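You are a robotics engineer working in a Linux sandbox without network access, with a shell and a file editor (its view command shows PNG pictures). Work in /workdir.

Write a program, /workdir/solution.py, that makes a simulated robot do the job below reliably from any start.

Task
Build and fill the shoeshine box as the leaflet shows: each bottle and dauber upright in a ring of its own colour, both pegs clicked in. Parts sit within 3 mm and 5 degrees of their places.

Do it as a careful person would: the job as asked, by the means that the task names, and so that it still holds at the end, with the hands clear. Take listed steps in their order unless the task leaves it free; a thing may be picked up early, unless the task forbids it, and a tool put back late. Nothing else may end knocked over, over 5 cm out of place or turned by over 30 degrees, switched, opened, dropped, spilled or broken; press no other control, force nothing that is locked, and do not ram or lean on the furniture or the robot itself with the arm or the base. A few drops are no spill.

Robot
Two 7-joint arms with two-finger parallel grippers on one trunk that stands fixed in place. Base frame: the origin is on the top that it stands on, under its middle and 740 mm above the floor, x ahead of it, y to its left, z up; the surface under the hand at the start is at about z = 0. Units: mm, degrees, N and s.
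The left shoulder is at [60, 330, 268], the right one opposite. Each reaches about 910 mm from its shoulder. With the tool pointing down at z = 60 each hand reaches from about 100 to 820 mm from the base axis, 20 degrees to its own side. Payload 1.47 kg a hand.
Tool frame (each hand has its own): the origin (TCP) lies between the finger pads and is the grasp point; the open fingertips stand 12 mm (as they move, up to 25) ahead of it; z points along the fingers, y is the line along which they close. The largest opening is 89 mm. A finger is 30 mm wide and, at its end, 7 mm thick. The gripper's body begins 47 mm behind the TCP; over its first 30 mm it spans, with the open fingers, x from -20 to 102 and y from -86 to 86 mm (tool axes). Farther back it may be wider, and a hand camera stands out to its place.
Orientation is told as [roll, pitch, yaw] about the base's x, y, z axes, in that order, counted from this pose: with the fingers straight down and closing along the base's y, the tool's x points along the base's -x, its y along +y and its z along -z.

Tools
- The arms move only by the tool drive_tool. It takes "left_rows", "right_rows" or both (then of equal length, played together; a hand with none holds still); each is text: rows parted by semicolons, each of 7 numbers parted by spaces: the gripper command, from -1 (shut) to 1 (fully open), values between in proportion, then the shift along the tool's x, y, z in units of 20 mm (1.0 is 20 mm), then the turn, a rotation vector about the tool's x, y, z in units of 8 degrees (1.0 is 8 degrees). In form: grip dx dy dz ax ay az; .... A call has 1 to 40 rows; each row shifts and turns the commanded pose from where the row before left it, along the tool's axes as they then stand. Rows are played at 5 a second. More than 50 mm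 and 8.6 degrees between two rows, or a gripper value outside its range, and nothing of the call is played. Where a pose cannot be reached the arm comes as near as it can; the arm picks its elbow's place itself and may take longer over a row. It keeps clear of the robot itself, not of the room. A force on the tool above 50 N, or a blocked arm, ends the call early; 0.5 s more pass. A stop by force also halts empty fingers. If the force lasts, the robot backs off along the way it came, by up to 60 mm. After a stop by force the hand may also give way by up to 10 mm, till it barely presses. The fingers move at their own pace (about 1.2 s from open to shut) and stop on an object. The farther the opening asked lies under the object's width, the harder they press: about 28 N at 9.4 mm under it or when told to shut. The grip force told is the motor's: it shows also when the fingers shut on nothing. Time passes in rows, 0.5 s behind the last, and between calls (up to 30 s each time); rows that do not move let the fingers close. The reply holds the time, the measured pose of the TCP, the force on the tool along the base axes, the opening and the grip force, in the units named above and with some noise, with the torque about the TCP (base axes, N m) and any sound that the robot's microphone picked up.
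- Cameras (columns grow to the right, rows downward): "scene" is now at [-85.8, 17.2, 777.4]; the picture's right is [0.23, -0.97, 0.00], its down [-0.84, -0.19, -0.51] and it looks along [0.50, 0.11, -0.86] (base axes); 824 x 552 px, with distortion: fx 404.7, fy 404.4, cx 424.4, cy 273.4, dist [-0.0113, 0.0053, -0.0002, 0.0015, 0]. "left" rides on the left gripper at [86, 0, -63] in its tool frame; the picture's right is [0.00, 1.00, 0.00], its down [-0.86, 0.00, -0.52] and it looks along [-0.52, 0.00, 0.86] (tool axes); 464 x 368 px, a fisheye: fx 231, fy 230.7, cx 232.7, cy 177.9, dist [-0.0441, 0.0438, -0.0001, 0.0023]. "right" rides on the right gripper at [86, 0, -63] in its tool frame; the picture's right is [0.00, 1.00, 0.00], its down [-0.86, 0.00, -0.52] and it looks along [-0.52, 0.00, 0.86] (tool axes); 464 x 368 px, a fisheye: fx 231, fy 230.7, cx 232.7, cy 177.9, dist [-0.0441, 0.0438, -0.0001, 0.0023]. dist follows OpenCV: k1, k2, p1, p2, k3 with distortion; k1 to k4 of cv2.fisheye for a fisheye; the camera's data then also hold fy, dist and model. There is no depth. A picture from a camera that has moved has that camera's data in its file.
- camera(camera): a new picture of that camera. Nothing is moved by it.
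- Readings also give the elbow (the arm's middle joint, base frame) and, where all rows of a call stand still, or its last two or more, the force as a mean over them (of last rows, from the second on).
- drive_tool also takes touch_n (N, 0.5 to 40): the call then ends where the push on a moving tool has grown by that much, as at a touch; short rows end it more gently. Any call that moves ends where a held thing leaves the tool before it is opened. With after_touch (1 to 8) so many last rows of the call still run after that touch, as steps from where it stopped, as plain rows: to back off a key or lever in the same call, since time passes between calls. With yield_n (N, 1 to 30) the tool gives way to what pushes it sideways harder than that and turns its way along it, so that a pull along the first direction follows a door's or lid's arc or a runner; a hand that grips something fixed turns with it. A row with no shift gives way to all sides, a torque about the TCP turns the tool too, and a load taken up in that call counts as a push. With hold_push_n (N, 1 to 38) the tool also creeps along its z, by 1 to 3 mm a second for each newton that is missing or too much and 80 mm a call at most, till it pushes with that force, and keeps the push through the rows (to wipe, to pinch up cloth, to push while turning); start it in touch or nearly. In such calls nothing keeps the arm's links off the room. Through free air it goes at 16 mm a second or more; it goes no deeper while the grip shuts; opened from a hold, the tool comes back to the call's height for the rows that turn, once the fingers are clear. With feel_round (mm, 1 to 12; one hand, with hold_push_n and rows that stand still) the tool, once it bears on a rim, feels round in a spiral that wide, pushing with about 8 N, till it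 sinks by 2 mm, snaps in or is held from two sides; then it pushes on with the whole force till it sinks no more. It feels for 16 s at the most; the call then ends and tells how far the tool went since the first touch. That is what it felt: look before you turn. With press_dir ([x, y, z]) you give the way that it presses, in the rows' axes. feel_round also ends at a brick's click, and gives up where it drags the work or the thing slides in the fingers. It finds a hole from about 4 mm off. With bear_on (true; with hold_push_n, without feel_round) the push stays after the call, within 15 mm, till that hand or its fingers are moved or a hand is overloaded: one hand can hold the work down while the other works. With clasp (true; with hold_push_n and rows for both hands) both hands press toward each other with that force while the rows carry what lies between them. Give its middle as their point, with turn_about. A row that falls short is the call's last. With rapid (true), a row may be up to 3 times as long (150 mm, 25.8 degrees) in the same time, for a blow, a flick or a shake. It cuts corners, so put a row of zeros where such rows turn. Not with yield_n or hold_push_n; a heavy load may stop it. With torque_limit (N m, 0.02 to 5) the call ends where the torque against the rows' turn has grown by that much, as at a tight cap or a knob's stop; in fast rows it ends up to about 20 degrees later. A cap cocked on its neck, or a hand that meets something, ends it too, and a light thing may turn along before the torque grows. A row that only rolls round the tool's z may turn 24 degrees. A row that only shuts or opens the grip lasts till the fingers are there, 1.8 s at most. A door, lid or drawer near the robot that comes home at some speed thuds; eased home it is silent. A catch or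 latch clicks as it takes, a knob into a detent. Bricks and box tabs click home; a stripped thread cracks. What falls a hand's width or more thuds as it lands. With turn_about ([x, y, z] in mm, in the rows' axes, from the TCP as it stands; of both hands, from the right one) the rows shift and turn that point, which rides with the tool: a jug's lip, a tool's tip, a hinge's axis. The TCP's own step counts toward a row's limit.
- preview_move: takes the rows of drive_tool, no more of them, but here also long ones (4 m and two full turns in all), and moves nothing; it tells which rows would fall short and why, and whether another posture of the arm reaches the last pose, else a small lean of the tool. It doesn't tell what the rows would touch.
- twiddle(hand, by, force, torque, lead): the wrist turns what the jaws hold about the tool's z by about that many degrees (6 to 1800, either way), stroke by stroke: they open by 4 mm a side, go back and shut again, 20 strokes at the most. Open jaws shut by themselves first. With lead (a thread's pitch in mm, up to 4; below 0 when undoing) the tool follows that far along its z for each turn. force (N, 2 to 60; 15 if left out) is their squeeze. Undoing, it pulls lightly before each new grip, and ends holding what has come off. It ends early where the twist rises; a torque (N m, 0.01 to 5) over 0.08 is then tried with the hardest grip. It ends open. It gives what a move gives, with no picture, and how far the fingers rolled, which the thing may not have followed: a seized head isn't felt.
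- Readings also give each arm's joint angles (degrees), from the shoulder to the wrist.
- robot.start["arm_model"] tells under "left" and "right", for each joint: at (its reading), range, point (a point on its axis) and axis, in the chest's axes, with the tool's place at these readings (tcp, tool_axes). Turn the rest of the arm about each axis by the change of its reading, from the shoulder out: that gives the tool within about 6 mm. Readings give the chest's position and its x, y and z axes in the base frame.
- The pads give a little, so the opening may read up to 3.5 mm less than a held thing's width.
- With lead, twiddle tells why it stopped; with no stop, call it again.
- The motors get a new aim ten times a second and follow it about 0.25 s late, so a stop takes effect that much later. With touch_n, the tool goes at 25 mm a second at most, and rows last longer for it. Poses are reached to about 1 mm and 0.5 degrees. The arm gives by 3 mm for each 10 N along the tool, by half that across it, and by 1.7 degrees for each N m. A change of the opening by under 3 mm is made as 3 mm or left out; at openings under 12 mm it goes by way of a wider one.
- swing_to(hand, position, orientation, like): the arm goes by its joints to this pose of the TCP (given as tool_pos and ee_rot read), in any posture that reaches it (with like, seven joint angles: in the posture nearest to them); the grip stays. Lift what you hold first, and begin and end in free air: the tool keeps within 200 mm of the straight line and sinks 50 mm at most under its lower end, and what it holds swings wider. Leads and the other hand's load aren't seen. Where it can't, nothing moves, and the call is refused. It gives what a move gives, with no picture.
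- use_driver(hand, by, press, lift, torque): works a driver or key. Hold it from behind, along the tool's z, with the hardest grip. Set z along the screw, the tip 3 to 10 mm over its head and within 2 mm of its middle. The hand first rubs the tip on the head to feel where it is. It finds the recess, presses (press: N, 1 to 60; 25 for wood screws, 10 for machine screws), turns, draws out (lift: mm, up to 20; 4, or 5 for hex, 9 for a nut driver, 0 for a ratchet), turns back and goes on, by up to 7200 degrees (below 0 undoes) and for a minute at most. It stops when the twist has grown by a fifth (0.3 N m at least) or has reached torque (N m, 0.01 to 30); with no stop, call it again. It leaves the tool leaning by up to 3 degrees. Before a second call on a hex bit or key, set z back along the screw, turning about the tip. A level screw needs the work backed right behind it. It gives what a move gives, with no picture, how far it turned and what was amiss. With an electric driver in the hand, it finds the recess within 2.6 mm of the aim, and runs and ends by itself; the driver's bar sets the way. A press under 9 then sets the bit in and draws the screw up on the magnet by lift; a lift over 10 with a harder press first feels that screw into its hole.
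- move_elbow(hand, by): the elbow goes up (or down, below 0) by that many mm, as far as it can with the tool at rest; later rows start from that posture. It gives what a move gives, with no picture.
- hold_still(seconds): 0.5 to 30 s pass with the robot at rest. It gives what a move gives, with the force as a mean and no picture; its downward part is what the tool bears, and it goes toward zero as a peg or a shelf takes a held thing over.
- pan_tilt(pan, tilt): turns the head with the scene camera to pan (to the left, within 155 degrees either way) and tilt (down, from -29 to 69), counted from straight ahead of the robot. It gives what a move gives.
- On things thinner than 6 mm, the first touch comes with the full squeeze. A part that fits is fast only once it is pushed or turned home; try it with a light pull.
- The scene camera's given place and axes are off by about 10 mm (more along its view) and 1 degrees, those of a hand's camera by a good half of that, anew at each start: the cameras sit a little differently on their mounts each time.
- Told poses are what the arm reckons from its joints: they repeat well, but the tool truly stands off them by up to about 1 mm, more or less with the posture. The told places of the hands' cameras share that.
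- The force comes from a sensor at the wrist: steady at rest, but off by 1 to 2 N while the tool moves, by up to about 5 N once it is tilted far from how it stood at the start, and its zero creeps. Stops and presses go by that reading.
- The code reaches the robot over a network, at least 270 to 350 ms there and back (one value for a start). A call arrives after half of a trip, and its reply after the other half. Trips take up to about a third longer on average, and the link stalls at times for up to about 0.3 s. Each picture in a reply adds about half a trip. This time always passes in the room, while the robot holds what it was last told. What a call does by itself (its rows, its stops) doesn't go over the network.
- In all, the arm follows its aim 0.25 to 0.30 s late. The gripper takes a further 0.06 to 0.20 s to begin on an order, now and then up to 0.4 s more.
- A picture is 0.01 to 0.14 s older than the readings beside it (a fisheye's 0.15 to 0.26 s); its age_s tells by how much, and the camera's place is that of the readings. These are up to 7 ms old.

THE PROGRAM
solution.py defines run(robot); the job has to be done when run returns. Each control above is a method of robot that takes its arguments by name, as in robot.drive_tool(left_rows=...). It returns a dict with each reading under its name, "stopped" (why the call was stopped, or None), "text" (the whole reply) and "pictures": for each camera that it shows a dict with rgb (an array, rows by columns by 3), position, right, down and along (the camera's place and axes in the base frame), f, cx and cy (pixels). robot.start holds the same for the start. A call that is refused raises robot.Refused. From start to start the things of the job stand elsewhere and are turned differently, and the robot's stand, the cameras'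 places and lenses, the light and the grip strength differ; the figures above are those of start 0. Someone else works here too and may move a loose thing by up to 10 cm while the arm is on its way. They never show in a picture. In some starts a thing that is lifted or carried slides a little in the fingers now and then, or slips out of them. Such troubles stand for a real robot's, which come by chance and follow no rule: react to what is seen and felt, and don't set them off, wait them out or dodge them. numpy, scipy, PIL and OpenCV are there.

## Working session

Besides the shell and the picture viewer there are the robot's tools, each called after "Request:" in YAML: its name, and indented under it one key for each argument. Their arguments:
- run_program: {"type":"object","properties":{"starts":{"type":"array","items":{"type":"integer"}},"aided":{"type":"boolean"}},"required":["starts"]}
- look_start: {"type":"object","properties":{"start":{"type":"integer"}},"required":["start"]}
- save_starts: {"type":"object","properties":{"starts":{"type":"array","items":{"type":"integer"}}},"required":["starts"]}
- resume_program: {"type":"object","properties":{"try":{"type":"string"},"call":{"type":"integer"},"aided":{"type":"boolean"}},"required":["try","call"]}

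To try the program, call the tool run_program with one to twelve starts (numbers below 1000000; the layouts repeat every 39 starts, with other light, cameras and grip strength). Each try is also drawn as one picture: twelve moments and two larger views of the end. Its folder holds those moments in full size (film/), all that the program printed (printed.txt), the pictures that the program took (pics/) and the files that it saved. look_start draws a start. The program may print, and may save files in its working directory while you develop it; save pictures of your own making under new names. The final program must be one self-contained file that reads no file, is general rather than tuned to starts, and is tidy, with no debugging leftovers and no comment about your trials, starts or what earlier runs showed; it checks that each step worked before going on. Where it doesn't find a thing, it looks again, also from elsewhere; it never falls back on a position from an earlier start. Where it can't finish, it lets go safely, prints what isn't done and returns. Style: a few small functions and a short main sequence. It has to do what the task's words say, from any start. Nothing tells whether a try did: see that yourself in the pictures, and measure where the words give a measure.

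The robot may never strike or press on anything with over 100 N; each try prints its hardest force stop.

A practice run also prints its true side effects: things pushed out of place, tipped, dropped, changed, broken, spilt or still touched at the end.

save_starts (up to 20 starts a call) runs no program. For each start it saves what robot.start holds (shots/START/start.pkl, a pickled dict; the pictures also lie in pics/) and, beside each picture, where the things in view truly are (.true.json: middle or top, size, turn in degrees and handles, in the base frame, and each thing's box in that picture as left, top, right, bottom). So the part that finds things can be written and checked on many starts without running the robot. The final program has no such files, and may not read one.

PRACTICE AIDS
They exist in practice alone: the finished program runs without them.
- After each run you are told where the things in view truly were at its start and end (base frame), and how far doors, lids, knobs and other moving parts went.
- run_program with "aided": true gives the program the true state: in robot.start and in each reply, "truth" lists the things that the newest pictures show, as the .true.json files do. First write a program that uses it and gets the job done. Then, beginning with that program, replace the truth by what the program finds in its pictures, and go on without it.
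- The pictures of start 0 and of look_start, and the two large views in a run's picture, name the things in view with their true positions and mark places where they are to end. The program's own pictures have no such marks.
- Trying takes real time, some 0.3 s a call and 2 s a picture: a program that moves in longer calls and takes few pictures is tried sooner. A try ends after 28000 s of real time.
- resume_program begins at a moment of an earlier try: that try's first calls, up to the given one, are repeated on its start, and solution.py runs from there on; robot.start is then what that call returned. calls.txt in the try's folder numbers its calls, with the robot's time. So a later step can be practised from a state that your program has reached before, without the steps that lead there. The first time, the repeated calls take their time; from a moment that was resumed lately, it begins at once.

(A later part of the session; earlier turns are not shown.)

```bash
cd /workdir; wc -l src/*.py; cat dev/build.sh; cat src/f_job.py
```

```text
   50 src/a_geo.py
  157 src/b_shapes.py
  283 src/c_see.py
  172 src/d_arm.py
   99 src/e_plan.py
  427 src/f_job.py
 1188 total
#!/bin/bash
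# build.sh clean | log | drops 'python list expr'
cd /workdir
case $1 in
clean) cat src/*.py > solution.py;;
log) { cat src/*.py; echo 'import pickle,glob,time,sys,os'; grep '^KIND=' dev/lib.py; tail -n +2 dev/run.py; } > solution.py;;
drops) printf '%s\n' "exec(open('/workdir/dev/run.py').read())" "DROPS[:]=$2" "log('DROPS',DROPS)" > solution.py;;
esac
python3 -m py_compile solution.py && wc -l solution.py


# ---------------------------------------------------------------- the job

VIEWS = [(330, 560, 380, 40, -15), (470, 300, 400, 0, -20), (400, 0, 380, -10, -10), (200, 30, 380, -90, -10),
         (330, 130, 380, 90, -10), (150, 620, 360, 85, -10)]
PARK = (290, 710, 360, 60, 0)
SWEEPS = {'board': 9.5, 'plate': 5, 'bar': 4.5}
WIGGLES = [(4, (2.5, 0, 0)), (5, (0, 1.2, 0)), (8, (1, .7, 0))]
NUDGES = [*circle(0, 0, 0, 1.3, 6), *circle(0, 0, 0, 2.6, 8), (0, 0, 0)]
LET_GO = {'board': 14, 'plate': 4, 'bottle': 10, 'dauber': 10, 'bar': 4, 'peg': 13, 'rest': 4}  # this far above home at most
PRESSES = {'peg': (32, 40, 40), 'board': (10, 20, 30)}
GIVE = .25  # how far arm and pads yield sideways for each newton
REVIEWS = 8
LIKELY, SURE = 1.4, 2.1
ON_TABLE, IN_HAND, EDGE_ON = (3, 3, .7, 0, 0, 2), (.7, 1, 4, 1, 2, 1), (.3, 1, .3, .5, .3, 1)


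def way_in(kind, side):
    """Steps (x, y, z, yaw, pitch, roll) from a seat: a place to look from, then the way to the seat's rim.

    Long things pass between the frame's ends at a slant, and land with one edge low.
    """
    steps = {'board': [(0, -32, 145, 18 * side), (0, -32, 65, 18 * side), (0, -7, 63, 0, 0, -7)],
             'plate': [(0, 0, 145, 0, 12 * side), (0, 0, 58, 0, 12 * side), (0, -2.5, 31, 0, 0, -2)],
             'bar': [(0, 60 * side, 30), (0, 0, 30), (0, -2, 18, 0, 0, -3)],
             'rest': [(0, 65 * side, 24), (0, 0, 22)], 'peg': [(0, 0, 36), (0, 0, 32)]}
    return [pose(*step) for step in steps.get(kind, [(0, 0, 42), (0, 0, 38)])]


class Failed(Exception):
    pass


def check(trouble):
    if trouble:
        raise Failed(trouble)


class Job:
    def __init__(self, robot):
        self.arms = [Arm(robot, 'left', 1), Arm(robot, 'right', -1)]
        self.built, self.about = [Thing('frame', None)], [Thing('leaflet', None), Thing('block', None)]
        self.loose = ([Thing(kind, None) for kind in ('plate', 'rest', 'bar', 'board', 'board')]
                      + [Thing(kind, None, colour) for kind, colour in product(RING_Y, COLOURS)]
                      + [Thing('peg', None), Thing('peg', None)])
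        self.last = None

    def known(self, but=None):
        return [t for t in self.built + self.about + self.loose if t is not but and t.pose is not None]

    def part(self, kind):
        return next(t for t in self.built + self.loose + self.about if t.kind == kind)

    def shift_box(self, motion):
        for part in self.built:
            part.pose = motion @ part.pose

    def seats(self, thing):
        """The part that takes this thing, and the free places for it in that part's axes."""
        base = self.part('plate' if thing.kind in RING_Y else 'bar' if thing.kind in ('peg', 'rest') else 'frame')
        if base not in self.built:
            return base, []
        if thing.kind in RING_Y:
            return base, [pose(RING_X[COLOURS.index(thing.colour)], RING_Y[thing.kind], -25.5)]
        toe = 180 * (thing.kind == 'rest' and base.pose[:3, 0] @ self.part('plate').pose[:3, 0] < 0)
        places = {'board': [pose(0, 68, 12), pose(0, -68, 12, 180)], 'plate': [pose(0, 0, 37.5, yaw) for yaw in (0, 180)],
                  'bar': [pose(0, 0, 126.5)], 'peg': [pose(x, 0, -4) for x in (-134, 134)], 'rest': [pose(0, 0, 23.5, toe)]}
        return base, [T for T in places[thing.kind]
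                      if all(norm((t.pose - base.pose @ T)[:3, 3]) > 20 for t in self.built if t.kind == thing.kind)]

    def goals(self, thing):
        base, places = self.seats(thing)
        return [base.pose @ T @ pose(z=8 * (thing.kind == 'peg')) for T in places]

    def standing_spots(self, thing):
        """Free places to stand the thing on, first those from which an arm can bring it to its seat."""
        def stranded(T):
            return not plan(self.arms, Thing(thing.kind, T), top_grips(thing.kind), self.goals(thing), others).arm

        others = self.known(thing)
        return sorted(free_spots(thing, others, pose(), [0] if thing.kind in ROUND else range(0, 360, 45)), key=stranded)[:5]

    def lying_spots(self, thing):
        return free_spots(thing, self.known(thing), FALLEN[thing.kind], range(90, 271, 45))[:6] if thing.kind in FALLEN else []

    # ------------------------------------------------------------ looking

    def park(self, but=None):
        for arm in self.arms:
            if arm is not but and norm(between(arm.tool, arm.own(*PARK))) > 20:
                check(arm.travel(arm.own(*PARK)))

    def look_around(self):
        self.park()
        pictures = []
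        for arm in self.arms:
            arm.fingers(89)
            for view in VIEWS:
                check(arm.swing(arm.own(*view)))
                pictures.append(arm.look().balance())
            check(arm.swing(arm.own(*PARK)))
        return pictures

    def look_closer(self, thing):
        def clear(T):
            hidden = any(t.hides(middle[None], (T @ CAMERA)[:3, 3])[0] for t in self.known(thing))
            return not hidden and T[2, 3] > 115 and arm.ease(T, 89, self.known()) > 5

        middle, views = thing.middle(), []
        arm = self.arms[int(middle[1] < 0)]
        for twist in 120, 60, 0, -60, -120:
            views += [*filter(clear, (downward(*middle, arm.bearing(thing.pose) + twist, lean) @ pose(30, 0, -back)
                                      for back, lean in product((130, 200), (0, -20, 20))))][:1]
        self.park(but=arm)
        return [arm.look().balance() for T in views[::1 + len(views) // 5] if not (arm.travel(T) or arm.move(T, pace=25))]

    def survey(self):
        """Find everything as it stands at the start, and how the hands' cameras sit on their mounts."""
        pictures = self.look_around()
        marks = [self.part(kind) for kind in ('frame', 'plate', 'rest')]
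        for thing in marks:
            spot(thing, pictures, self.known())
        for arm in self.arms:
            own = [p for p in pictures if p.mount is arm.mount]
            fit(dict.fromkeys(marks, (10, 10, 0, 0, 0, 5)), own, (), (14, 6, 4, 3, 2), (5, 5, 6, 1, 1, 1))
            for picture in own:
                picture.frame(89).balance()
        leaflet = self.part('leaflet')
        spot(leaflet, pictures, self.known(), (400, 900, -800, 800))
        fit({leaflet: (10, 10, 10, 2, 2, 5)}, pictures, self.known(), (14, 6, 3))
        for thing in self.loose[2:5] + [self.part('block')] + self.loose[5:]:
            if not find(thing, pictures, self.known(thing)):
                thing.pose = None
            elif thing.kind == 'board':
                self.about.append(Thing('rack', thing.pose))

    def review(self):
        """Look at everything again, and search for what is no longer where it was."""
        pictures, frame = self.look_around(), Thing('frame', self.part('frame').pose)
        if fit({frame: ON_TABLE}, pictures, self.known(self.part('frame')), (8, 4, 3, 2))[0] < .45:
            find(frame, pictures, [t for t in self.known() if t not in self.built])
            frame.pose = frame.pose @ pose(yaw=180 * (frame.pose[:3, 0] @ self.part('frame').pose[:3, 0] < 0))
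        self.shift_box(frame.pose @ inv(self.part('frame').pose))
        hunches = {}
        for thing in self.loose:
            before, seen = thing.pose, find(thing, pictures, self.known(thing))
            unmoved = seen and before is not None and before[2, 2] > .9 and norm((thing.pose - before)[:3, 3]) < 6
            if thing is self.last or not unmoved:
                hunches[thing], thing.pose = [T for T in (before, thing.pose) if T is not None], None
        for thing in hunches:
            self.locate(thing, pictures, hunches[thing])

    def locate(self, thing, pictures, hunches):
        """Search for a thing, and go on to the next likely place till it is seen from close by."""
        decoys, best = [], (LIKELY, None)
        while len(decoys) < 3 and best[0] < SURE:
            area = TABLE if decoys else around([hunches[0][:3, 3], self.part('frame').middle()], 330)
            score = search(thing, pictures, self.known(thing) + decoys, hunches + self.goals(thing), area)
            near = around([thing.middle()], thing.shape.radius + 80)
            score += search(thing, self.look_closer(thing) or pictures, self.known(thing), [thing.pose], near)
            best = max(best, (score, thing.pose), key=lambda b: b[0])
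            decoys.append(Thing(thing.kind, thing.pose))
        thing.pose = best[1]

    def measure(self, arm, thing, picture):
        """Find how the thing lies in the hand, also where it has slid down or swung between the fingers."""
        check(not arm.holds() and 'it has slipped out')
        slack, enough = (EDGE_ON, .4) if thing.kind == 'board' else (IN_HAND, .55 if thing.kind in ROUND else .7)
        thing.hinge = inv(arm.held) @ pose(z=15, pitch=np.degrees(np.arctan2(-arm.tool[2, 0], -arm.tool[2, 2])))
        expected = arm.tool @ arm.held
        best = .4, expected
        for slide, tilt in product((0, 8), (0, 8, -8, 16, -16, 24, -24)):
            thing.pose = expected @ thing.hinge @ pose(z=slide, pitch=tilt) @ inv(thing.hinge)
            share = fit({thing: slack}, [picture], self.known(), (10, 6, 4, 3, 2))[0]
            best = max(best, (share - .15 * bool(slide or tilt), thing.pose), key=lambda b: b[0])
            if best[0] > enough:
                break
        thing.pose, arm.held = best[1], inv(arm.tool) @ best[1]

    def watch(self, arm, thing, base, pictures):
        """Measure the held thing and, also in the earlier pictures, the part that takes it. Gives whether that is seen."""
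        def fitted(reaches):
            seen = Thing(base.kind, base.pose)
            return fit({seen: ON_TABLE}, pictures, others, reaches)[0] - .08 * (len(reaches) > 3), seen.pose

        picture, others = arm.look(), [t for t in self.known(thing) if t is not base]
        self.measure(arm, thing, picture)
        picture.open = picture.beside([thing])
        pictures.append(picture)
        share, T = max(fitted((6, 3, 2)), fitted((13, 6, 3, 2)), key=lambda f: f[0])
        if share > .35:
            self.shift_box(T @ inv(base.pose))
        return share > .35

    # ------------------------------------------------------------ taking and setting down

    def take(self, arm, thing, grip):
        T, again, self.last = thing.pose @ grip.tool, thing is self.last, thing
        arm.opening, arm.pinch = grip.width + WIDE, grip.width
        check(arm.travel(T) or arm.move(pose(z=max(40, 125 - T[2, 3])) @ T))
        if fit({thing.level(): ON_TABLE}, [arm.look()], self.known(), (16, 6, 3, 2))[0] < .42:
            thing.pose = T @ inv(grip.tool)
            check(not again and 'it is not seen where it was')
        if arm.lower(thing.pose @ grip.tool, 5, 5) > 4:
            arm.barred.append(T)
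            raise Failed('the hand does not get down to it')
        arm.fingers(0)
        if not -5 < arm.width - grip.width < 3:
            arm.fingers(grip.width + WIDE)
            raise Failed('the fingers missed it')
        arm.held = inv(arm.tool) @ thing.pose

    def set_down(self, arm, thing):
        """Stand the held thing on a free place of the table, or else lay it there."""
        for spots in self.standing_spots, self.lying_spots:
            ease, goal, turn = easiest(arm, thing.kind, spots(thing), arm.grip(), NARROW, self.known(thing))
            if ease > 0:
                break
        check(ease <= 0 and 'there is no room to set it down')
        check(arm.travel(goal @ turn @ inv(arm.held)))
        self.measure(arm, thing, arm.look())
        T = goal @ turn @ inv(arm.held)
        check(arm.move(pose(z=45) @ T, pace=30))
        left, thing.pose = arm.lower(pose(z=-1) @ T, 3, 2), goal @ turn
        check(arm.fingers(arm.pinch + WIDE) or arm.rise() or left > 6 and 'it touched down early')

    def drag(self, thing):
        """Draw a thing that no grip reaches to a better place, with the shut fingertips on top of it."""
        arm, route = plan_drag(self.arms, thing, self.known(thing))
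        check(not arm and 'no hand reaches it')
        self.park(but=arm)
        check(arm.fingers(0) or arm.travel(*route) or arm.move(pose(z=50) @ route[0]))
        self.last = thing
        arm.barred.append(route[0])
        check(arm.lower(pose(z=-6) @ route[0], 3) < 1 and 'it is not felt there')
        arm.wipe(*[arm.tool] * 3, route[-1] @ inv(route[0]) @ arm.tool, pace=4)
        check(arm.move(pose(z=20) @ arm.tool, pace=5) or 'it had to be drawn clear first')

    def hand_over(self, giver, board):
        """Turn a board that lay flat on its edge, in the air, for the other hand to take. Gives that arm."""
        def outward(reach, z, bearing, twist, tilt):
            radial = pose(*giver.shoulder[:2], z, giver.side * bearing)
            return radial @ pose(reach, pitch=tilt) @ downward(0, 0, 0, twist)

        def space(way):
            T = outward(520, 180, *way, -90)
            return clearance(moved(T, hand_balls(66)), self.known(board), 20) - (T @ giver.held)[0, 3] / 50

        way = max(product((-25, -35, -45, -55), (90, -90)), key=space)
        ready, T = outward(300, CRUISE + 15, *way, 0), outward(520, 180, *way, -90)
        check(giver.travel(ready) or giver.move(above(T), T))
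        self.measure(giver, board, giver.look())
        if board.pose[2, 2] < 0:
            board.pose = board.pose @ pose(z=board.shape.height, roll=180)
        taker, things = self.arms[giver.side > 0], self.known() + [Thing('hand', giver.tool)]
        try:
            best = plan([taker], board, top_grips('board'), self.goals(board) + self.standing_spots(board), things)
            check(not best.arm and 'the other hand does not reach it')
            self.take(*best[1:])
            giver.fingers(giver.pinch + WIDE)
        finally:
            giver.move(T @ pose(z=-60), ready)
        self.park(but=taker)
        return taker

    # ------------------------------------------------------------ putting in

    def approach(self, arm, thing):
        """Carry the held thing to above its easiest seat. Gives that seat, the thing's turn there and the way in."""
        def route(way):
            return [goal @ step @ turn @ inv(arm.held) for step in (*way, pose())]

        base, _ = self.seats(thing)
        ease, goal, turn = easiest(arm, thing.kind, self.goals(thing), arm.grip(), NARROW, self.known(thing))
        check(ease < -10 and OUT_OF_REACH)
        way = max([way_in(thing.kind, side) for side in (1, -1)],
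                  key=lambda way: sum(arm.ease(T, 20, self.about) for T in route(way)))
        trouble = arm.travel(*route(way))
        if trouble == OUT_OF_REACH:
            return self.approach(arm, thing)
        check(trouble)
        return base, inv(base.pose) @ goal @ pose(z=-8 * (thing.kind == 'peg')), turn, way

    def sweep(self, arm, thing, seat, unloaded):
        """Land with the low edge in the opening and wipe it to the far side, which brings the light box into line."""
        arm.wipe(*[arm.tool] * 8, pose(*seat[:3, 1] * SWEEPS[thing.kind]) @ arm.tool)
        felt = inv(seat) @ pose(*GIVE * (arm.force - unloaded)[:2]) @ arm.tool @ arm.held
        self.shift_box(seat @ pose(felt[0, 3], felt[1, 3] - .7, yaw=wrapped(2 * yaw_of(felt)) / 2) @ inv(seat))
        return felt[2, 3]

    def sink(self, arm, thing, home):
        """Lower the held thing till the tool is at home, feeling for the opening. Gives whether it got there."""
        def aside(shift):
            return pose(*self.part('frame').pose[:3, :3] @ shift)

        aim = pose(z=-2) @ home
        arm.lower(aim, 4)
        for attempt in WIGGLES if thing.kind in SWEEPS else [3, 4] if thing.kind == 'peg' else NUDGES:
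            if arm.tool[2, 3] - home[2, 3] < LET_GO[thing.kind]:
                break
            if thing.kind in SWEEPS:
                force, shift = attempt
                arm.wipe(aside(shift) @ arm.tool, inv(aside(shift)) @ arm.tool, *[arm.tool] * 5, force=force)
            elif thing.kind == 'peg':
                arm.wipe(arm.tool, force=9, feel_round=attempt)
                arm.lower(pose(z=aim[2, 3] - arm.tool[2, 3]) @ arm.tool, 6)
            else:
                lifted = pose(z=arm.tool[2, 3] - aim[2, 3] + 3) @ aim
                arm.move(pose(z=3) @ arm.tool, aside(attempt) @ lifted, aside(attempt) @ aim, pace=3.5, touch_n=5)
        return arm.tool[2, 3] - home[2, 3] < LET_GO[thing.kind]

    def insert(self, arm, thing, base, seat, turn, way):
        """One attempt, from high above, to bring the held thing into its seat. Gives whether it is seen there."""
        def over(step):
            return base.pose @ seat @ step @ turn @ inv(arm.held)

        pictures = []
        for steps in way[:1], way[1:]:
            check(not self.watch(arm, thing, base, pictures) and len(pictures) == 2 and 'the box is not seen')
            unloaded = arm.force
            arm.move(*map(over, steps), pace=5, touch_n=5)
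            if norm((arm.tool - over(steps[-1]))[:3, 3]) > 6:
                return False
        if thing.kind in SWEEPS:
            depth = self.sweep(arm, thing, base.pose @ seat, unloaded)
            arm.move(over(pose(z=depth)), pace=2)
        if self.sink(arm, thing, over(pose())):
            self.watch(arm, thing, base, [])
            return apart(thing.shape, base.pose @ seat @ turn, thing.pose) < LET_GO[thing.kind] + 3

    def put(self, arm, thing):
        for _ in range(3):
            base, seat, turn, way = self.approach(arm, thing)
            if self.insert(arm, thing, base, seat, turn, way):
                check(arm.fingers(arm.pinch + NARROW) or arm.rise())
                return self.done(thing, base.pose @ seat @ turn)
            check(arm.move(pose(z=25) @ arm.tool, pace=8) or not arm.holds() and 'it has slipped out')
        raise Failed('it does not go in')

    def press(self, thing, home):
        """Press a thing that sits in its seat with the shut fingertips, till it clicks or is felt to be at home."""
        _, arm, (T,) = fingertips(self.arms, [placed(home, [0, 0, thing.shape.height])], self.known(thing))
        self.park(but=arm)
        check(arm.fingers(0) or arm.travel(T) or arm.move(pose(z=20) @ T))
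        for force in PRESSES[thing.kind]:
            left = arm.lower(pose(z=-20) @ T, force, 2.5) - 20
            if abs(left) < 2.7 or arm.reply.get('heard') == 'snap':
                return check(arm.rise())
            check(left < 0 and 'it is not felt in its seat' or arm.move(pose(z=left + 4) @ T, pace=5))
        raise Failed('it does not go home')

    def done(self, thing, T):
        if thing.kind in PRESSES:
            self.press(thing, T)
        thing.pose = T
        self.loose.remove(thing)
        self.built.append(thing)

    # ------------------------------------------------------------ the steps

    def advance(self, things):
        """Bring one of these things to its seat, or else to where it is easier to take."""
        for thing in things:
            base, seats = self.seats(thing)
            for T in [base.pose @ seat @ turn for seat in seats for turn in turns(thing.kind)]:
                if apart(thing.shape, T, thing.pose) < (LET_GO['peg'] if thing.kind == 'peg' else 5):
                    return self.done(thing, T)
        for kinds, goals in ([top_grips], self.goals), ([top_grips, side_grips], self.standing_spots), ([side_grips], self.lying_spots):
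            best = max((plan(self.arms, t, [g for grips in kinds for g in grips(t.kind)], goals(t), self.known()) for t in things),
                       key=lambda p: p.worth)
            if best.arm:
                break
        _, arm, thing, grip = best
        if not arm:
            return self.drag(thing)
        self.park(but=arm)
        self.take(arm, thing, grip)
        if thing.kind == 'board' and goals == self.lying_spots:
            self.put(self.hand_over(arm, thing), thing)
        elif goals == self.goals:
            self.put(arm, thing)
        else:
            self.set_down(arm, thing)

    def free_hands(self):
        for arm in self.arms:
            check(arm.rise())
            if arm.holds():
                self.set_down(arm, self.last)

    def build(self, kind):
        """Put in all things of a kind, looking again after each trouble. Gives whether they are all in."""
        upset, reviews = any(t.pose is None for t in self.loose), 0
        for _ in range(40):
            todo = [t for t in self.loose if t.kind == kind]
            if not todo or reviews + upset > REVIEWS:
                return not todo
            try:
                self.free_hands()
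                if upset:
                    reviews += 1
                    self.review()
                upset, found = False, [t for t in todo if t.pose is not None]
                check(not found and 'it is not found')
                self.advance(found)
            except Failed as failure:
                upset = upset or str(failure) != OUT_OF_REACH
                print(f'{kind}: {failure}')

    def finish(self):
        """Let go, take the hands away and tell what is left."""
        try:
            self.free_hands()
            self.park()
        except Failed as failure:
            print(f'the hands are not parked: {failure}')
        print('not done: ' + ', '.join(map(str, self.loose)) if self.loose else 'the box is built and filled')


def run(robot):
    job = Job(robot)
    job.survey()
    for kind in 'board', 'plate', 'bottle', 'dauber', 'bar', 'peg', 'rest':
        if not job.build(kind):
            break
    job.finish()
```

```bash
cd /workdir; cat src/e_plan.py; cat src/d_arm.py
```

```text
# ---------------------------------------------------------------- planning

PINCH = {  # where the fingers take each kind of standing thing, and its width there
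    'board': ((0, 0, 33), 8), 'plate': ((0, -7, 17), 15.6), 'bottle': ((0, 0, 74), 29.7), 'dauber': ((0, 0, 70), 17.2),
    'bar': ((0, 0, 32.5), 13.6), 'peg': ((0, 0, 40.5), 17.8), 'rest': ((-20, 3.9, 12), 57),
}
WAISTS = {  # the same for fallen things (x is up, z runs along them), and how far the fingers reach below that place
    'bottle': [(pose(z=36), 35.6, 10), (pose(z=36), 35.6, 4)], 'dauber': [(pose(z=29), 23.6, 9)],
    'peg': [(pose(z=34), 17.8, 7), (pose(z=12), 7.7, 3.5)],
    'board': [(pose(x, 0, 25, 90, 0, 90), 50, 2.5) for x in (80, -80, 112, -112)],
}
WIDE, NARROW = 16, 8
Grip = namedtuple('Grip', 'tool width cost', defaults=[0])  # the tool's pose in the thing's own axes
Plan = namedtuple('Plan', 'worth arm thing grip')


def turns(kind):
    """The turns after which a thing looks the same."""
    return [pose(yaw=a) for a in range(0, 360, 15 if kind in ROUND else 180 if kind in ('board', 'bar') else 360)]


def top_grips(kind):
    (x, y, z), width = PINCH[kind]
    yaws = {'plate': range(0, 360, 15), 'rest': (0, 180)}.get(kind, [0])
    shifts = range(-90, 91, 30) if kind == 'board' else [0]
    leans = range(-45, 46, 15) if kind in RING_Y else range(-30, 31, 15)
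    for yaw, shift, lean in product(yaws, shifts, leans):
        slant = np.sin(np.radians(lean))
        on_pad = pose((12 if kind in RING_Y else -16) * slant, 0, 10 - 6 * abs(slant) - tip_ahead(width))
        cost = abs(lean) / 10 + abs(shift) / 20 + (kind == 'plate') * abs(yaw % 180 - 90) / 30
        yield Grip(downward(x + shift, y, z, yaw, lean) @ on_pad, width, cost)


def side_grips(kind):
    for (waist, width, dip), lean, yaw in product(WAISTS.get(kind, []), (0, 30, -30, 45, -45), (0, 180)):
        tips = waist @ pose(-dip, pitch=90 - lean) @ downward(15 * np.sign(lean), 0, 0, yaw)
        yield Grip(tips @ pose(z=-tip_ahead(width)), width, abs(lean) / 15 - dip / 3)


def easiest(arm, kind, poses, grip, spare, things):
    """How easy this grip is at best, at which of these poses of the thing, and after which of its turns."""
    options = [(arm.ease(T @ turn @ grip.tool, round(grip.width + spare), things), T, turn)
               for T in poses for turn in turns(kind)]
    return max(options, key=lambda o: o[0] - abs(arm.twist(o[1] @ o[2] @ grip.tool)) / 400, default=(-99, None, None))


def plan(arms, thing, grips, goals, things):
    """The best arm and grip to bring a thing to one of these poses."""
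    others, best = [t for t in things if t is not thing], Plan(-99, None, thing, None)
    for grip, arm in product(sorted(grips, key=lambda g: g.cost), arms):
        if best.worth > 13 - grip.cost:
            break
        taking, T, turn = easiest(arm, thing.kind, [thing.pose], grip, WIDE, others)
        setting = easiest(arm, thing.kind, goals, grip, NARROW, others)[0] if taking > 0 else 0
        worth = min(taking, setting) + max(taking, setting) / 6 - grip.cost - norm(T[:2, 3] - arm.shoulder[:2]) / 1000
        if setting > 0 and worth > best.worth:
            best = Plan(worth, arm, thing, grip._replace(tool=turn @ grip.tool))
    return best


def fingertips(arms, points, others):
    """The best arm and pose to set the shut fingertips on these points, one after another. Gives its ease too."""
    def worth(arm, yaw, lean):
        route = [downward(*point, yaw, lean) @ pose(-11 * np.sign(lean), 0, -tip_ahead(0)) for point in points]
        ease = min(arm.ease(T, 0, others) for T in route)
        return min(ease, 3) - abs(lean) / 15 - norm(between(arm.tool, route[0])) / 1000, arm, route

    return max((worth(*option) for option in product(arms, range(0, 360, 30), (0, 15, -15))), key=lambda w: w[0])


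def room(thing, T, others, most):
    return clearance(moved(T, thing.shape.lines[::len(thing.shape.lines) // 40, :4] * [1, 1, 1, 0]), others, most)


def plan_drag(arms, thing, others):
    """The best arm, and the route of its fingertips, to draw a fallen thing over the table to where a grip reaches it."""
    x, y, _ = thing.pose[:3, 2 * (thing.kind in ROUND)]
    heading, top, best = np.degrees(np.arctan2(y, x)), thing.middle() + [0, 0, 5], (-99, None, None)
    flat, now = pose(*top[:2], yaw=heading) @ FALLEN.get(thing.kind, pose()), room(thing, thing.pose, others, 0)
    for length, turn in product((35, 70, 110, 160), range(0, 360, 180 if thing.kind in ROUND else 15)):
        shifts = np.linspace(0, length * pose(yaw=heading + turn)[:3, 0], 9)
        if min(room(thing, pose(*shift) @ thing.pose, others, 0) for shift in shifts) > now - 2:
            ease, arm, route = fingertips(arms, top + shifts[::4], others)
            T = pose(*shifts[-1]) @ flat
            after = plan(arms, Thing(thing.kind, T), [*side_grips(thing.kind), *top_grips(thing.kind)], [T], others).worth
            worth = np.clip(after, -10, 6) + room(thing, T, others, 30) / 5 - length / 50
            if ease > 0 and worth > best[0]:
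                best = worth, arm, route
    return best[1:]


def free_spots(thing, others, rest, yaws):
    """The poses on the table between the arms that leave the most room around the thing."""
    spots = [pose(x, y, yaw=yaw) @ rest for x, y, yaw in product(range(170, 480, 30), range(-240, 241, 30), yaws)]
    rooms = np.array([room(thing, T, others, 80) for T in spots])
    order = np.argsort([abs(T[1, 3]) / 20 for T in spots] - rooms)
    return [spots[k] for k in order if rooms[k] > 5][:12]


# ---------------------------------------------------------------- arms

CRUISE = 290
OUT_OF_REACH = 'out of reach'


class Arm:
    def __init__(self, robot, name, side):
        self.robot, self.name, self.side, self.model = robot, name, side, robot.start['arm_model'][name]
        self.chest = pose(*robot.start['chest position'])
        self.shoulder = placed(self.chest, self.model['point'][0])
        self.mount, self.bias, self.opening, self.barred = np.eye(4), np.zeros(3), 89, []
        self.held = self.pinch = None
        self.read(robot.start)

    def read(self, reply):
        own = {key[len(self.name) + 1:]: value for key, value in reply.items() if key.startswith(self.name)}
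        self.tool = pose(*(own['tool_pos'] + self.bias), *own['ee_rot'][::-1]) @ pose(pitch=180)
        self.joints, self.force = np.array(own['joint angles']), np.array(own['wrist_force'])
        self.width, self.reply = own['grip_width'], reply
        return reply['stopped']

    def chain(self, joints):
        """The tool's pose, and a point and the axis of each joint, at these angles."""
        T, points, axes = self.chest, [], []
        for point, axis, turn in zip(self.model['point'], np.array(self.model['axis']), joints - self.model['at']):
            points.append(placed(T, point))
            axes.append(T[:3, :3] @ axis)
            T = T @ screw(np.r_[point, axis * turn]) @ screw(np.r_[np.negative(point), 0, 0, 0])
        return T @ np.r_[np.c_[np.transpose(self.model['tool_axes']), self.model['tcp']], [[0, 0, 0, 1]]], points, axes

    def own(self, x, y, z, yaw, lean):
        """A pose that is given for the left arm, on this arm's side."""
        return downward(x, self.side * y, z, self.side * yaw, lean)

    def bearing(self, T):
        x, y, _ = T[:3, 3] - self.shoulder
        return np.degrees(np.arctan2(y, x))

    def twist(self, T):
        return wrapped(yaw_of(T) - self.bearing(T))

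    def posture(self, T):
        """Joint angles that give this pose with the elbow straight above."""
        joints = np.array([-self.side * self.bearing(T), -10, 0, 120, 0, 70, self.side * self.twist(T)])
        free = [0, 1, 3, 4, 5, 6]
        for _ in range(30):
            tool, points, axes = self.chain(joints)
            miss = np.r_[T[:3, 3] - tool[:3, 3], 3.5 * tool[:3, :3] @ between(tool, T)[3:]]
            if norm(miss) < .1:
                break
            slope = np.c_[np.radians(np.cross(axes, tool[:3, 3] - points)), 3.5 * np.array(axes)].T[:, free]
            step = np.linalg.solve(slope.T @ slope + .03 * np.eye(6), slope.T @ miss)
            joints[free] += step * min(1, 20 / abs(step).max())
        return joints

    def call(self, control, **arguments):
        """Gives why the call was stopped or refused, if it was."""
        try:
            return self.read(control(**arguments))
        except self.robot.Refused:
            return OUT_OF_REACH

    def swing(self, T):
        turn = Rotation.from_matrix((T @ pose(pitch=180))[:3, :3]).as_euler('xyz', degrees=True)
        return self.call(self.robot.swing_to, hand=self.name, position=(T[:3, 3] - self.bias).tolist(),
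                         orientation=turn.tolist(), like=self.posture(T).tolist())

    def rows(self, route, pace):
        steps = []
        for way in map(between, (self.tool, *route), route):
            count = int(max(norm(way[:3]) / pace, norm(way[3:]) / min(pace, 7))) + 1
            steps += [between(screw(way * k / count), screw(way * (k + 1) / count)) for k in range(count)]
        rows = [' '.join(f'{v:.5f}' for v in (self.opening / 44.5 - 1, *step[:3] / 20, *step[3:] / 8)) for step in steps]
        return [{self.name + '_rows': '; '.join(rows[k:k + 40])} for k in range(0, len(rows), 40)]

    def move(self, *route, pace=45, **options):
        """Go straight through these poses, by pace mm a row."""
        for rows in self.rows(route, pace):
            if stopped := self.call(self.robot.drive_tool, **rows, **options):
                return stopped

    def lower(self, T, force, pace=3):
        """Go gently towards a pose till something resists. Gives how far above it the tool has stopped."""
        self.move(T, pace=pace, touch_n=force)
        return self.tool[2, 3] - T[2, 3]

    def wipe(self, *route, force=4, pace=.6, **options):
        """Go slowly through these poses, pushing down all the way and sinking in where it can."""
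        return self.move(*route, pace=pace, hold_push_n=force, press_dir=(-self.tool[2, :3]).tolist(), **options)

    def fingers(self, opening):
        self.opening = opening
        return self.move(self.tool)

    def holds(self):
        return self.opening == 0 and self.width > 4

    def grip(self):
        return Grip(inv(self.held), self.pinch)

    def rise(self):
        return self.move(above(self.tool)) if self.tool[2, 3] < CRUISE - 10 else None

    def hub(self, T, bearings=(-50, 45), least=290):
        """The pose like T from which the arm can swing clear of the mast, its own column and the leaflet."""
        bearing = self.bearing(T)
        safe = self.side * np.clip(self.side * bearing, *bearings)
        reach = np.clip(norm(T[:2, 3] - self.shoulder[:2]), least, 420)
        hub = pose(*self.shoulder[:2], CRUISE + 15, safe) @ pose(reach, yaw=-bearing)
        hub[:3, :3] = hub[:3, :3] @ T[:3, :3]
        return hub

    def travel(self, *route):
        """Go high over the table to a place above this route, if the hand can follow it from there."""
        T, stopped = route[-1], self.rise()
        if not stopped and norm((self.hub(self.tool) - self.tool)[:2, 3]) > 30:
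            stopped = self.move(self.hub(self.tool))
        stopped = stopped or self.swing(self.hub(T))
        if not stopped and abs(self.bearing(self.tool) - self.bearing(T)) > 8:
            stopped = self.swing(self.hub(T, (-120, 120), 220))
        if stopped == OUT_OF_REACH or not stopped and not self.reaches(above(route[0]), *route):
            self.barred.append(T)
            return OUT_OF_REACH
        return stopped or self.move(above(route[0]))

    def reaches(self, *route):
        return 'every row is in reach' in self.robot.preview_move(**self.rows(route, 45)[0])

    def span(self, T):
        """How far the wrist is from the shoulder."""
        arm = placed(T, [0, 0, -247]) - self.shoulder
        return np.hypot(arm @ T[:3, 2], norm(np.cross(arm, T[:3, 2])) - 76)

    def ease(self, T, opening, things):
        """The room in mm that the hand has at T, less something for a cramped or stretched arm."""
        spheres = moved(T, hand_balls(opening))
        lowest = (spheres[:, 2] - spheres[:, 3]).min()
        if lowest < -1 or T[2, 2] > -.4:
            return -99
        near, far, twist = self.span(T), self.span(above(T)), abs(self.twist(T))
        knuckles = placed(T, [[0, 25, -40], [0, -25, -40]])[:, :2]
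        own, other = distance.cdist(self.shoulder[:2] * [[1, 1], [1, -1]], knuckles).min(1)
        barred = any(abs(between(T, B)).max() < 10 for B in self.barred)
        if barred or near < 100 or far > 630 or twist > 160 or own < 116 or other < 170:
            return -99
        strain = np.maximum([150 - near, far - 590, twist - 135, 4 * (140 - own), 220 - other], 0).sum()
        return min(clearance(spheres, things), 4 * (lowest + 1)) - strain / 12

    def look(self):
        picture = Picture(self.robot.camera(camera=self.name)['pictures'][self.name], self.mount)
        tool = picture.told @ inv(CAMERA)
        self.bias, self.tool = self.bias + tool[:3, 3] - self.tool[:3, 3], tool
        return picture.frame(round(self.width))


def above(T):
    return pose(z=max(CRUISE - T[2, 3], 0)) @ T


def clearance(spheres, things, most=12):
    centres, radii = spheres[:, :3], spheres[:, 3]
    gaps = [distance.cdist(centres, MAST[:, :3]) - MAST[:, 3] - 10, distance.cdist(centres[:, :2], COLUMNS[[0, -1], :2]) - 66]
    least = min(most, (np.hstack(gaps).min(1) - radii).min())
    for thing in things:
        local = placed(inv(thing.pose), centres)
        near = (norm(local[:, :2], axis=1) - radii < thing.shape.radius + most) & (local[:, 2] - radii < thing.shape.height + most)
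        if near.any():
            least = min(least, (thing.shape.depth(local[near]).max(2).min(1) - radii[near]).min())
    return least
```

```bash
cd /workdir; cat src/a_geo.py src/b_shapes.py
```

```text
"""Build and fill the shoeshine box with two arms. Lengths are in mm, angles in degrees."""
from collections import namedtuple
from functools import cache
from itertools import product

import cv2
import numpy as np
from numpy.linalg import inv, norm
from scipy import ndimage
from scipy.spatial import ConvexHull, distance
from scipy.spatial.transform import Rotation


# ---------------------------------------------------------------- geometry

def pose(x=0, y=0, z=0, yaw=0, pitch=0, roll=0):
    T = np.eye(4)
    T[:3, :3] = Rotation.from_euler('xyz', [roll, pitch, yaw], degrees=True).as_matrix()
    T[:3, 3] = x, y, z
    return T


def screw(step):
    """The pose that shifts by step[:3] and turns by the rotation vector step[3:]."""
    T = np.eye(4)
    T[:3, :3], T[:3, 3] = cv2.Rodrigues(np.radians(step[3:]))[0], step[:3]
    return T


def between(A, B):
    """The step, in A's axes, that leads from pose A to pose B."""
    T = inv(A) @ B
    return np.r_[T[:3, 3], Rotation.from_matrix(T[:3, :3]).as_rotvec(degrees=True)]


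def placed(T, points):
    return np.asarray(points) @ T[:3, :3].T + T[:3, 3]


def yaw_of(T):
    return np.degrees(np.arctan2(T[1, 0], T[0, 0]))


def wrapped(angle):
    return (angle + 180) % 360 - 180


def downward(x, y, z, yaw=0, lean=0):
    """A tool pose with the fingers down, the camera towards yaw and the hand leaning that way."""
    return pose(x, y, z, yaw, lean, 180)


# ---------------------------------------------------------------- shapes

def prism(outline, axis, low, high):
    return np.array([np.insert(np.array(outline, float), axis, v, 1) for v in (low, high)])


def box(x0, x1, y0, y1, z0, z1):
    return prism([(x0, y0), (x1, y0), (x1, y1), (x0, y1)], 2, z0, z1)


def mirrored(prisms, axis):
    return prisms + [p * np.where(np.arange(3) == axis, -1, 1) for p in prisms]


def circle(x, y, z, radius, count):
    a = np.arange(count) * 2 * np.pi / count
    return np.c_[x + radius * np.cos(a), y + radius * np.sin(a), z + 0 * a]


def along(a, b, step=3):
    """Points on the line from a to b, each with the line's direction."""
    a, b = np.array([a, b], float)
    count = max(1, int(norm(b - a) / step))
    return np.c_[a + np.outer((np.arange(count) + .5) / count, b - a), np.tile((b - a) / norm(b - a), (count, 1))]


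class Shape:
    """Convex prisms, a turned profile of (radius, height) about an upright axis, and drawn marks."""

    def __init__(self, prisms=(), profile=(), axis=(0, 0), circles=(), lines=()):
        self.axis, self.circles = np.r_[axis, 0], circles
        self.bands = [(a, b) for a, b in zip(profile, profile[1:]) if b[1] > a[1]]
        self.solids = list(prisms) + [np.array([circle(*axis, z, r, 16) for r, z in band]) for band in self.bands]
        self.planes = np.array([np.resize(np.unique(ConvexHull(np.vstack(s)).equations.round(5), axis=0),
                                          (18 if profile else 8, 4)) for s in self.solids])
        edges = [along(*ends) for p in prisms for i in range(p.shape[1])
                 for ends in (p[0, [i - 1, i]], p[1, [i - 1, i]], p[:, i])]
        marks = [along(*ends) for ends in lines]
        for x, y, z, r in list(circles) + [(*axis, z, r) for r, z in profile]:
            rim = circle(x, y, z, r, max(16, int(2 * r)))
            marks.append(np.c_[rim, np.cross([0, 0, 1], rim - [x, y, z]) / r])
        self.lines = np.vstack([e[self.creased(e)] for e in edges] + marks)
        self.radius, self.height = norm(self.lines[:, :2], axis=1).max(), self.lines[:, 2].max()

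    def depth(self, points):
        """How far the points lie outside each face of each solid."""
        return np.tensordot(points, self.planes[..., :3], (-1, 2)) + self.planes[..., 3]

    def contains(self, points, margin=0):
        inside = (self.depth(points) <= -margin).all(-1).any(-1)
        for x, y, _, radius in self.circles:
            inside &= np.hypot(points[..., 0] - x, points[..., 1] - y) > radius + margin
        return inside

    def creased(self, edge):
        """Which points of an edge lie neither inside the shape nor on a flat face of it."""
        side = np.cross(edge[0, 3:], [.31, .53, .79])
        probes = circle(0, 0, 0, .2 / norm(side), 36) @ [side, np.cross(edge[0, 3:], side), side]
        count = (self.depth(edge[:, None, :3] + probes) < 0).all(3).any(2).sum(1)
        return (abs(count - 18) > 2) & (count < 35)

    def hides(self, points, eye):
        a, b = self.depth(points) + .25, self.depth(eye) + .25
        t = a / (a - b + 1e-9)
        enter, leave = np.where(a > 0, np.where(b > 0, 2, t), 0), np.where(b > 0, t, 1)
        return (enter.max(2) < leave.min(2)).any(1)

    def edges(self, eye):
        """Points and directions of the edges and outlines that are seen from the eye."""
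        found = [self.lines]
        x, y, z = eye - self.axis
        for (r0, z0), (r1, z1) in self.bands:
            spread = np.arccos(np.clip((r0 + (r1 - r0) * (z - z0) / (z1 - z0)) / np.hypot(x, y), -1, 1))
            for a in np.arctan2(y, x) + np.array([spread, -spread]):
                found.append(along(*[self.axis + [r * np.cos(a), r * np.sin(a), h] for r, h in ((r0, z0), (r1, z1))], 2))
        found = np.vstack(found)
        return found[~self.hides(found[:, :3], eye)]


def apart(shape, A, B):
    """The most that a point of the shape moves between two poses."""
    return norm(placed(A - B, shape.lines[:, :3]), axis=1).max()


def frame_shape():
    wall = prism([(-80, 0), (80, 0), (80, 65), (43, 136), (-43, 136), (-80, 65)], 0, 126, 142)
    horn = prism([(20.6, 136), (43, 136), (35.7, 150), (20.6, 150)], 0, 126, 142)
    ribs = [box(116, 126, 72.8, 78.8, 12, 62), box(116, 126, 57.2, 63.2, 12, 62)]
    end = [wall, box(116, 126, -57.2, 57.2, 12, 37.5)] + mirrored([horn] + ribs, 1)
    return Shape(mirrored(end, 0) + [box(-126, 126, -80, 80, 0, 12)], circles=[(x, 0, 136, 4.3) for x in (-134, 134)])


def rest_shape():
    outline = [(-104.1, -1.7, .3), (-101.5, -11, 10.4), (-96, -18.1, 17.9), (-89, -22.9, 22.8), (-80, -26.1, 26.3),
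               (-65, -26.3, 27.3), (-45, -24.1, 28), (-25, -21.6, 28.8), (-10, -22.1, 29.7), (5, -25.9, 31.9),
               (20, -30.2, 33.9), (35, -33.8, 34.3), (50, -35, 32.6), (65, -36, 29.8), (78, -35.2, 24.6),
               (90, -29.9, 15.9), (99, -22, 6.3), (104.1, -11, -3.7)]
    sole = [prism([(a[0], a[1]), (b[0], b[1]), (b[0], b[2]), (a[0], a[2])], 2, 0, 16.3)
            for a, b in zip(outline, outline[1:])]
    slot = box(-25.55, 25.55, -7.7, 7.7, 0, 16.3)[1]
    return Shape(sole + [box(-47.8, -36.3, -20.2, 20.2, 16.3, 27.3)], lines=[slot[[i - 1, i]] for i in range(4)])


RING_X = (-87, -29, 29, 87)
RING_Y = {'bottle': 27, 'dauber': -35}
SHAPES = {
    'frame': frame_shape(),
    'board': Shape([box(-125.5, 125.5, -4, 4, 0, 50)]),
    'plate': Shape([box(-125, 125, -55.25, 55.25, 0, 8)], [(6, 8), (6, 15), (7.8, 15), (7.8, 32)], (0, -7),
                   [(x, RING_Y[kind], 8, r) for x in RING_X for kind, r in (('bottle', 24.85), ('dauber', 18.7))]),
    'bottle': Shape(profile=[(17.8, 1), (17.8, 16.8), (17.8, 41.6), (17.8, 56), (14.85, 63.3), (14.85, 87)]),
    'dauber': Shape(profile=[(9.6, 0), (9.6, 15.7), (11.8, 15.7), (11.8, 42), (7.2, 55), (8.6, 58), (8.6, 84), (6.1, 86)]),
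    'bar': Shape([box(-148, 148, -20, 20, 9.5, 23.5), box(-24.7, 24.7, -6.8, 6.8, 23.5, 38)]
                 + mirrored([box(109, 125, -19, 19, 0, 9.5)], 0), circles=[(x, 0, 23.5, 4.3) for x in (-134, 134)]),
    'peg': Shape(profile=[(3.85, 0), (3.85, 28.5), (8.9, 28.5), (8.9, 39), (7, 41)]),
    'rest': rest_shape(),
    'rack': Shape([box(-92, 92, -20, 20, -6, 0)] + mirrored([box(-92, 92, 4.5, 20, 0, 14)], 1)),
    'block': Shape([box(-45, 45, -23, 23, 0, 32)], circles=[(x, 0, 32, 4.3) for x in (-23, 23)]),
    'hand': Shape([box(-60, 105, -66, 66, -260, -47), box(-15, 15, -50, 50, -47, 25)]),
    'leaflet': Shape([prism([(-75, 6), (75, 266), (77, 265), (-63, 5)], 1, -210, 210)]),
}


def balls(x0, x1, y0, y1, z0, z1, radius):
    """Balls (x, y, z, radius) that fill a box."""
    rows = [np.linspace(a + radius, b - radius, int(np.ceil((b - a - 2 * radius) / radius / 1.5)) + 1)
            for a, b in ((x0, x1), (y0, y1), (z0, z1))]
    return np.array(list(product(*rows, [radius])))


def moved(T, spheres):
    return np.c_[placed(T, spheres[:, :3]), spheres[:, 3]]


def tip_ahead(opening):
    return np.interp(opening, [20, 40, 64, 89], [25, 24.5, 21, 12])


@cache
def hand_balls(opening):
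    w, tip = opening / 2, tip_ahead(opening)
    finger = np.vstack([balls(-15, 15, w, w + 8, tip - 42, tip, 4), balls(-15, 15, w, w + 22, tip - 58, tip - 38, 8),
                        balls(-10, 10, w + 4, w + 41, -85, tip - 50, 10)])
    return np.vstack([finger, finger * [1, -1, 1, 1], balls(-22, 33, -50, 50, -85, -47, 12),
                      balls(-39, 39, -52, 52, -260, -70, 39), balls(-59, -31, -22, 22, -126, -78, 12),
                      balls(72, 104, -22, 22, -104, -61, 12), balls(40, 80, -15, 15, -130, -95, 15)])


def rod(a, b, radius):
    return np.array([[*p, radius] for p in np.linspace(a, b, int(norm(np.subtract(b, a)) / radius * 1.5) + 2)])


MAST = np.vstack([rod((0, 0, 0), (0, 0, 10), 50), balls(-110, 60, -28, 28, 40, 104, 14), rod((-10, 0, 90), (-70, 0, 750), 22)])

COLUMNS = np.vstack([rod((60, y, 0), (60, y, 300), 56) for y in (330, -330)])
```

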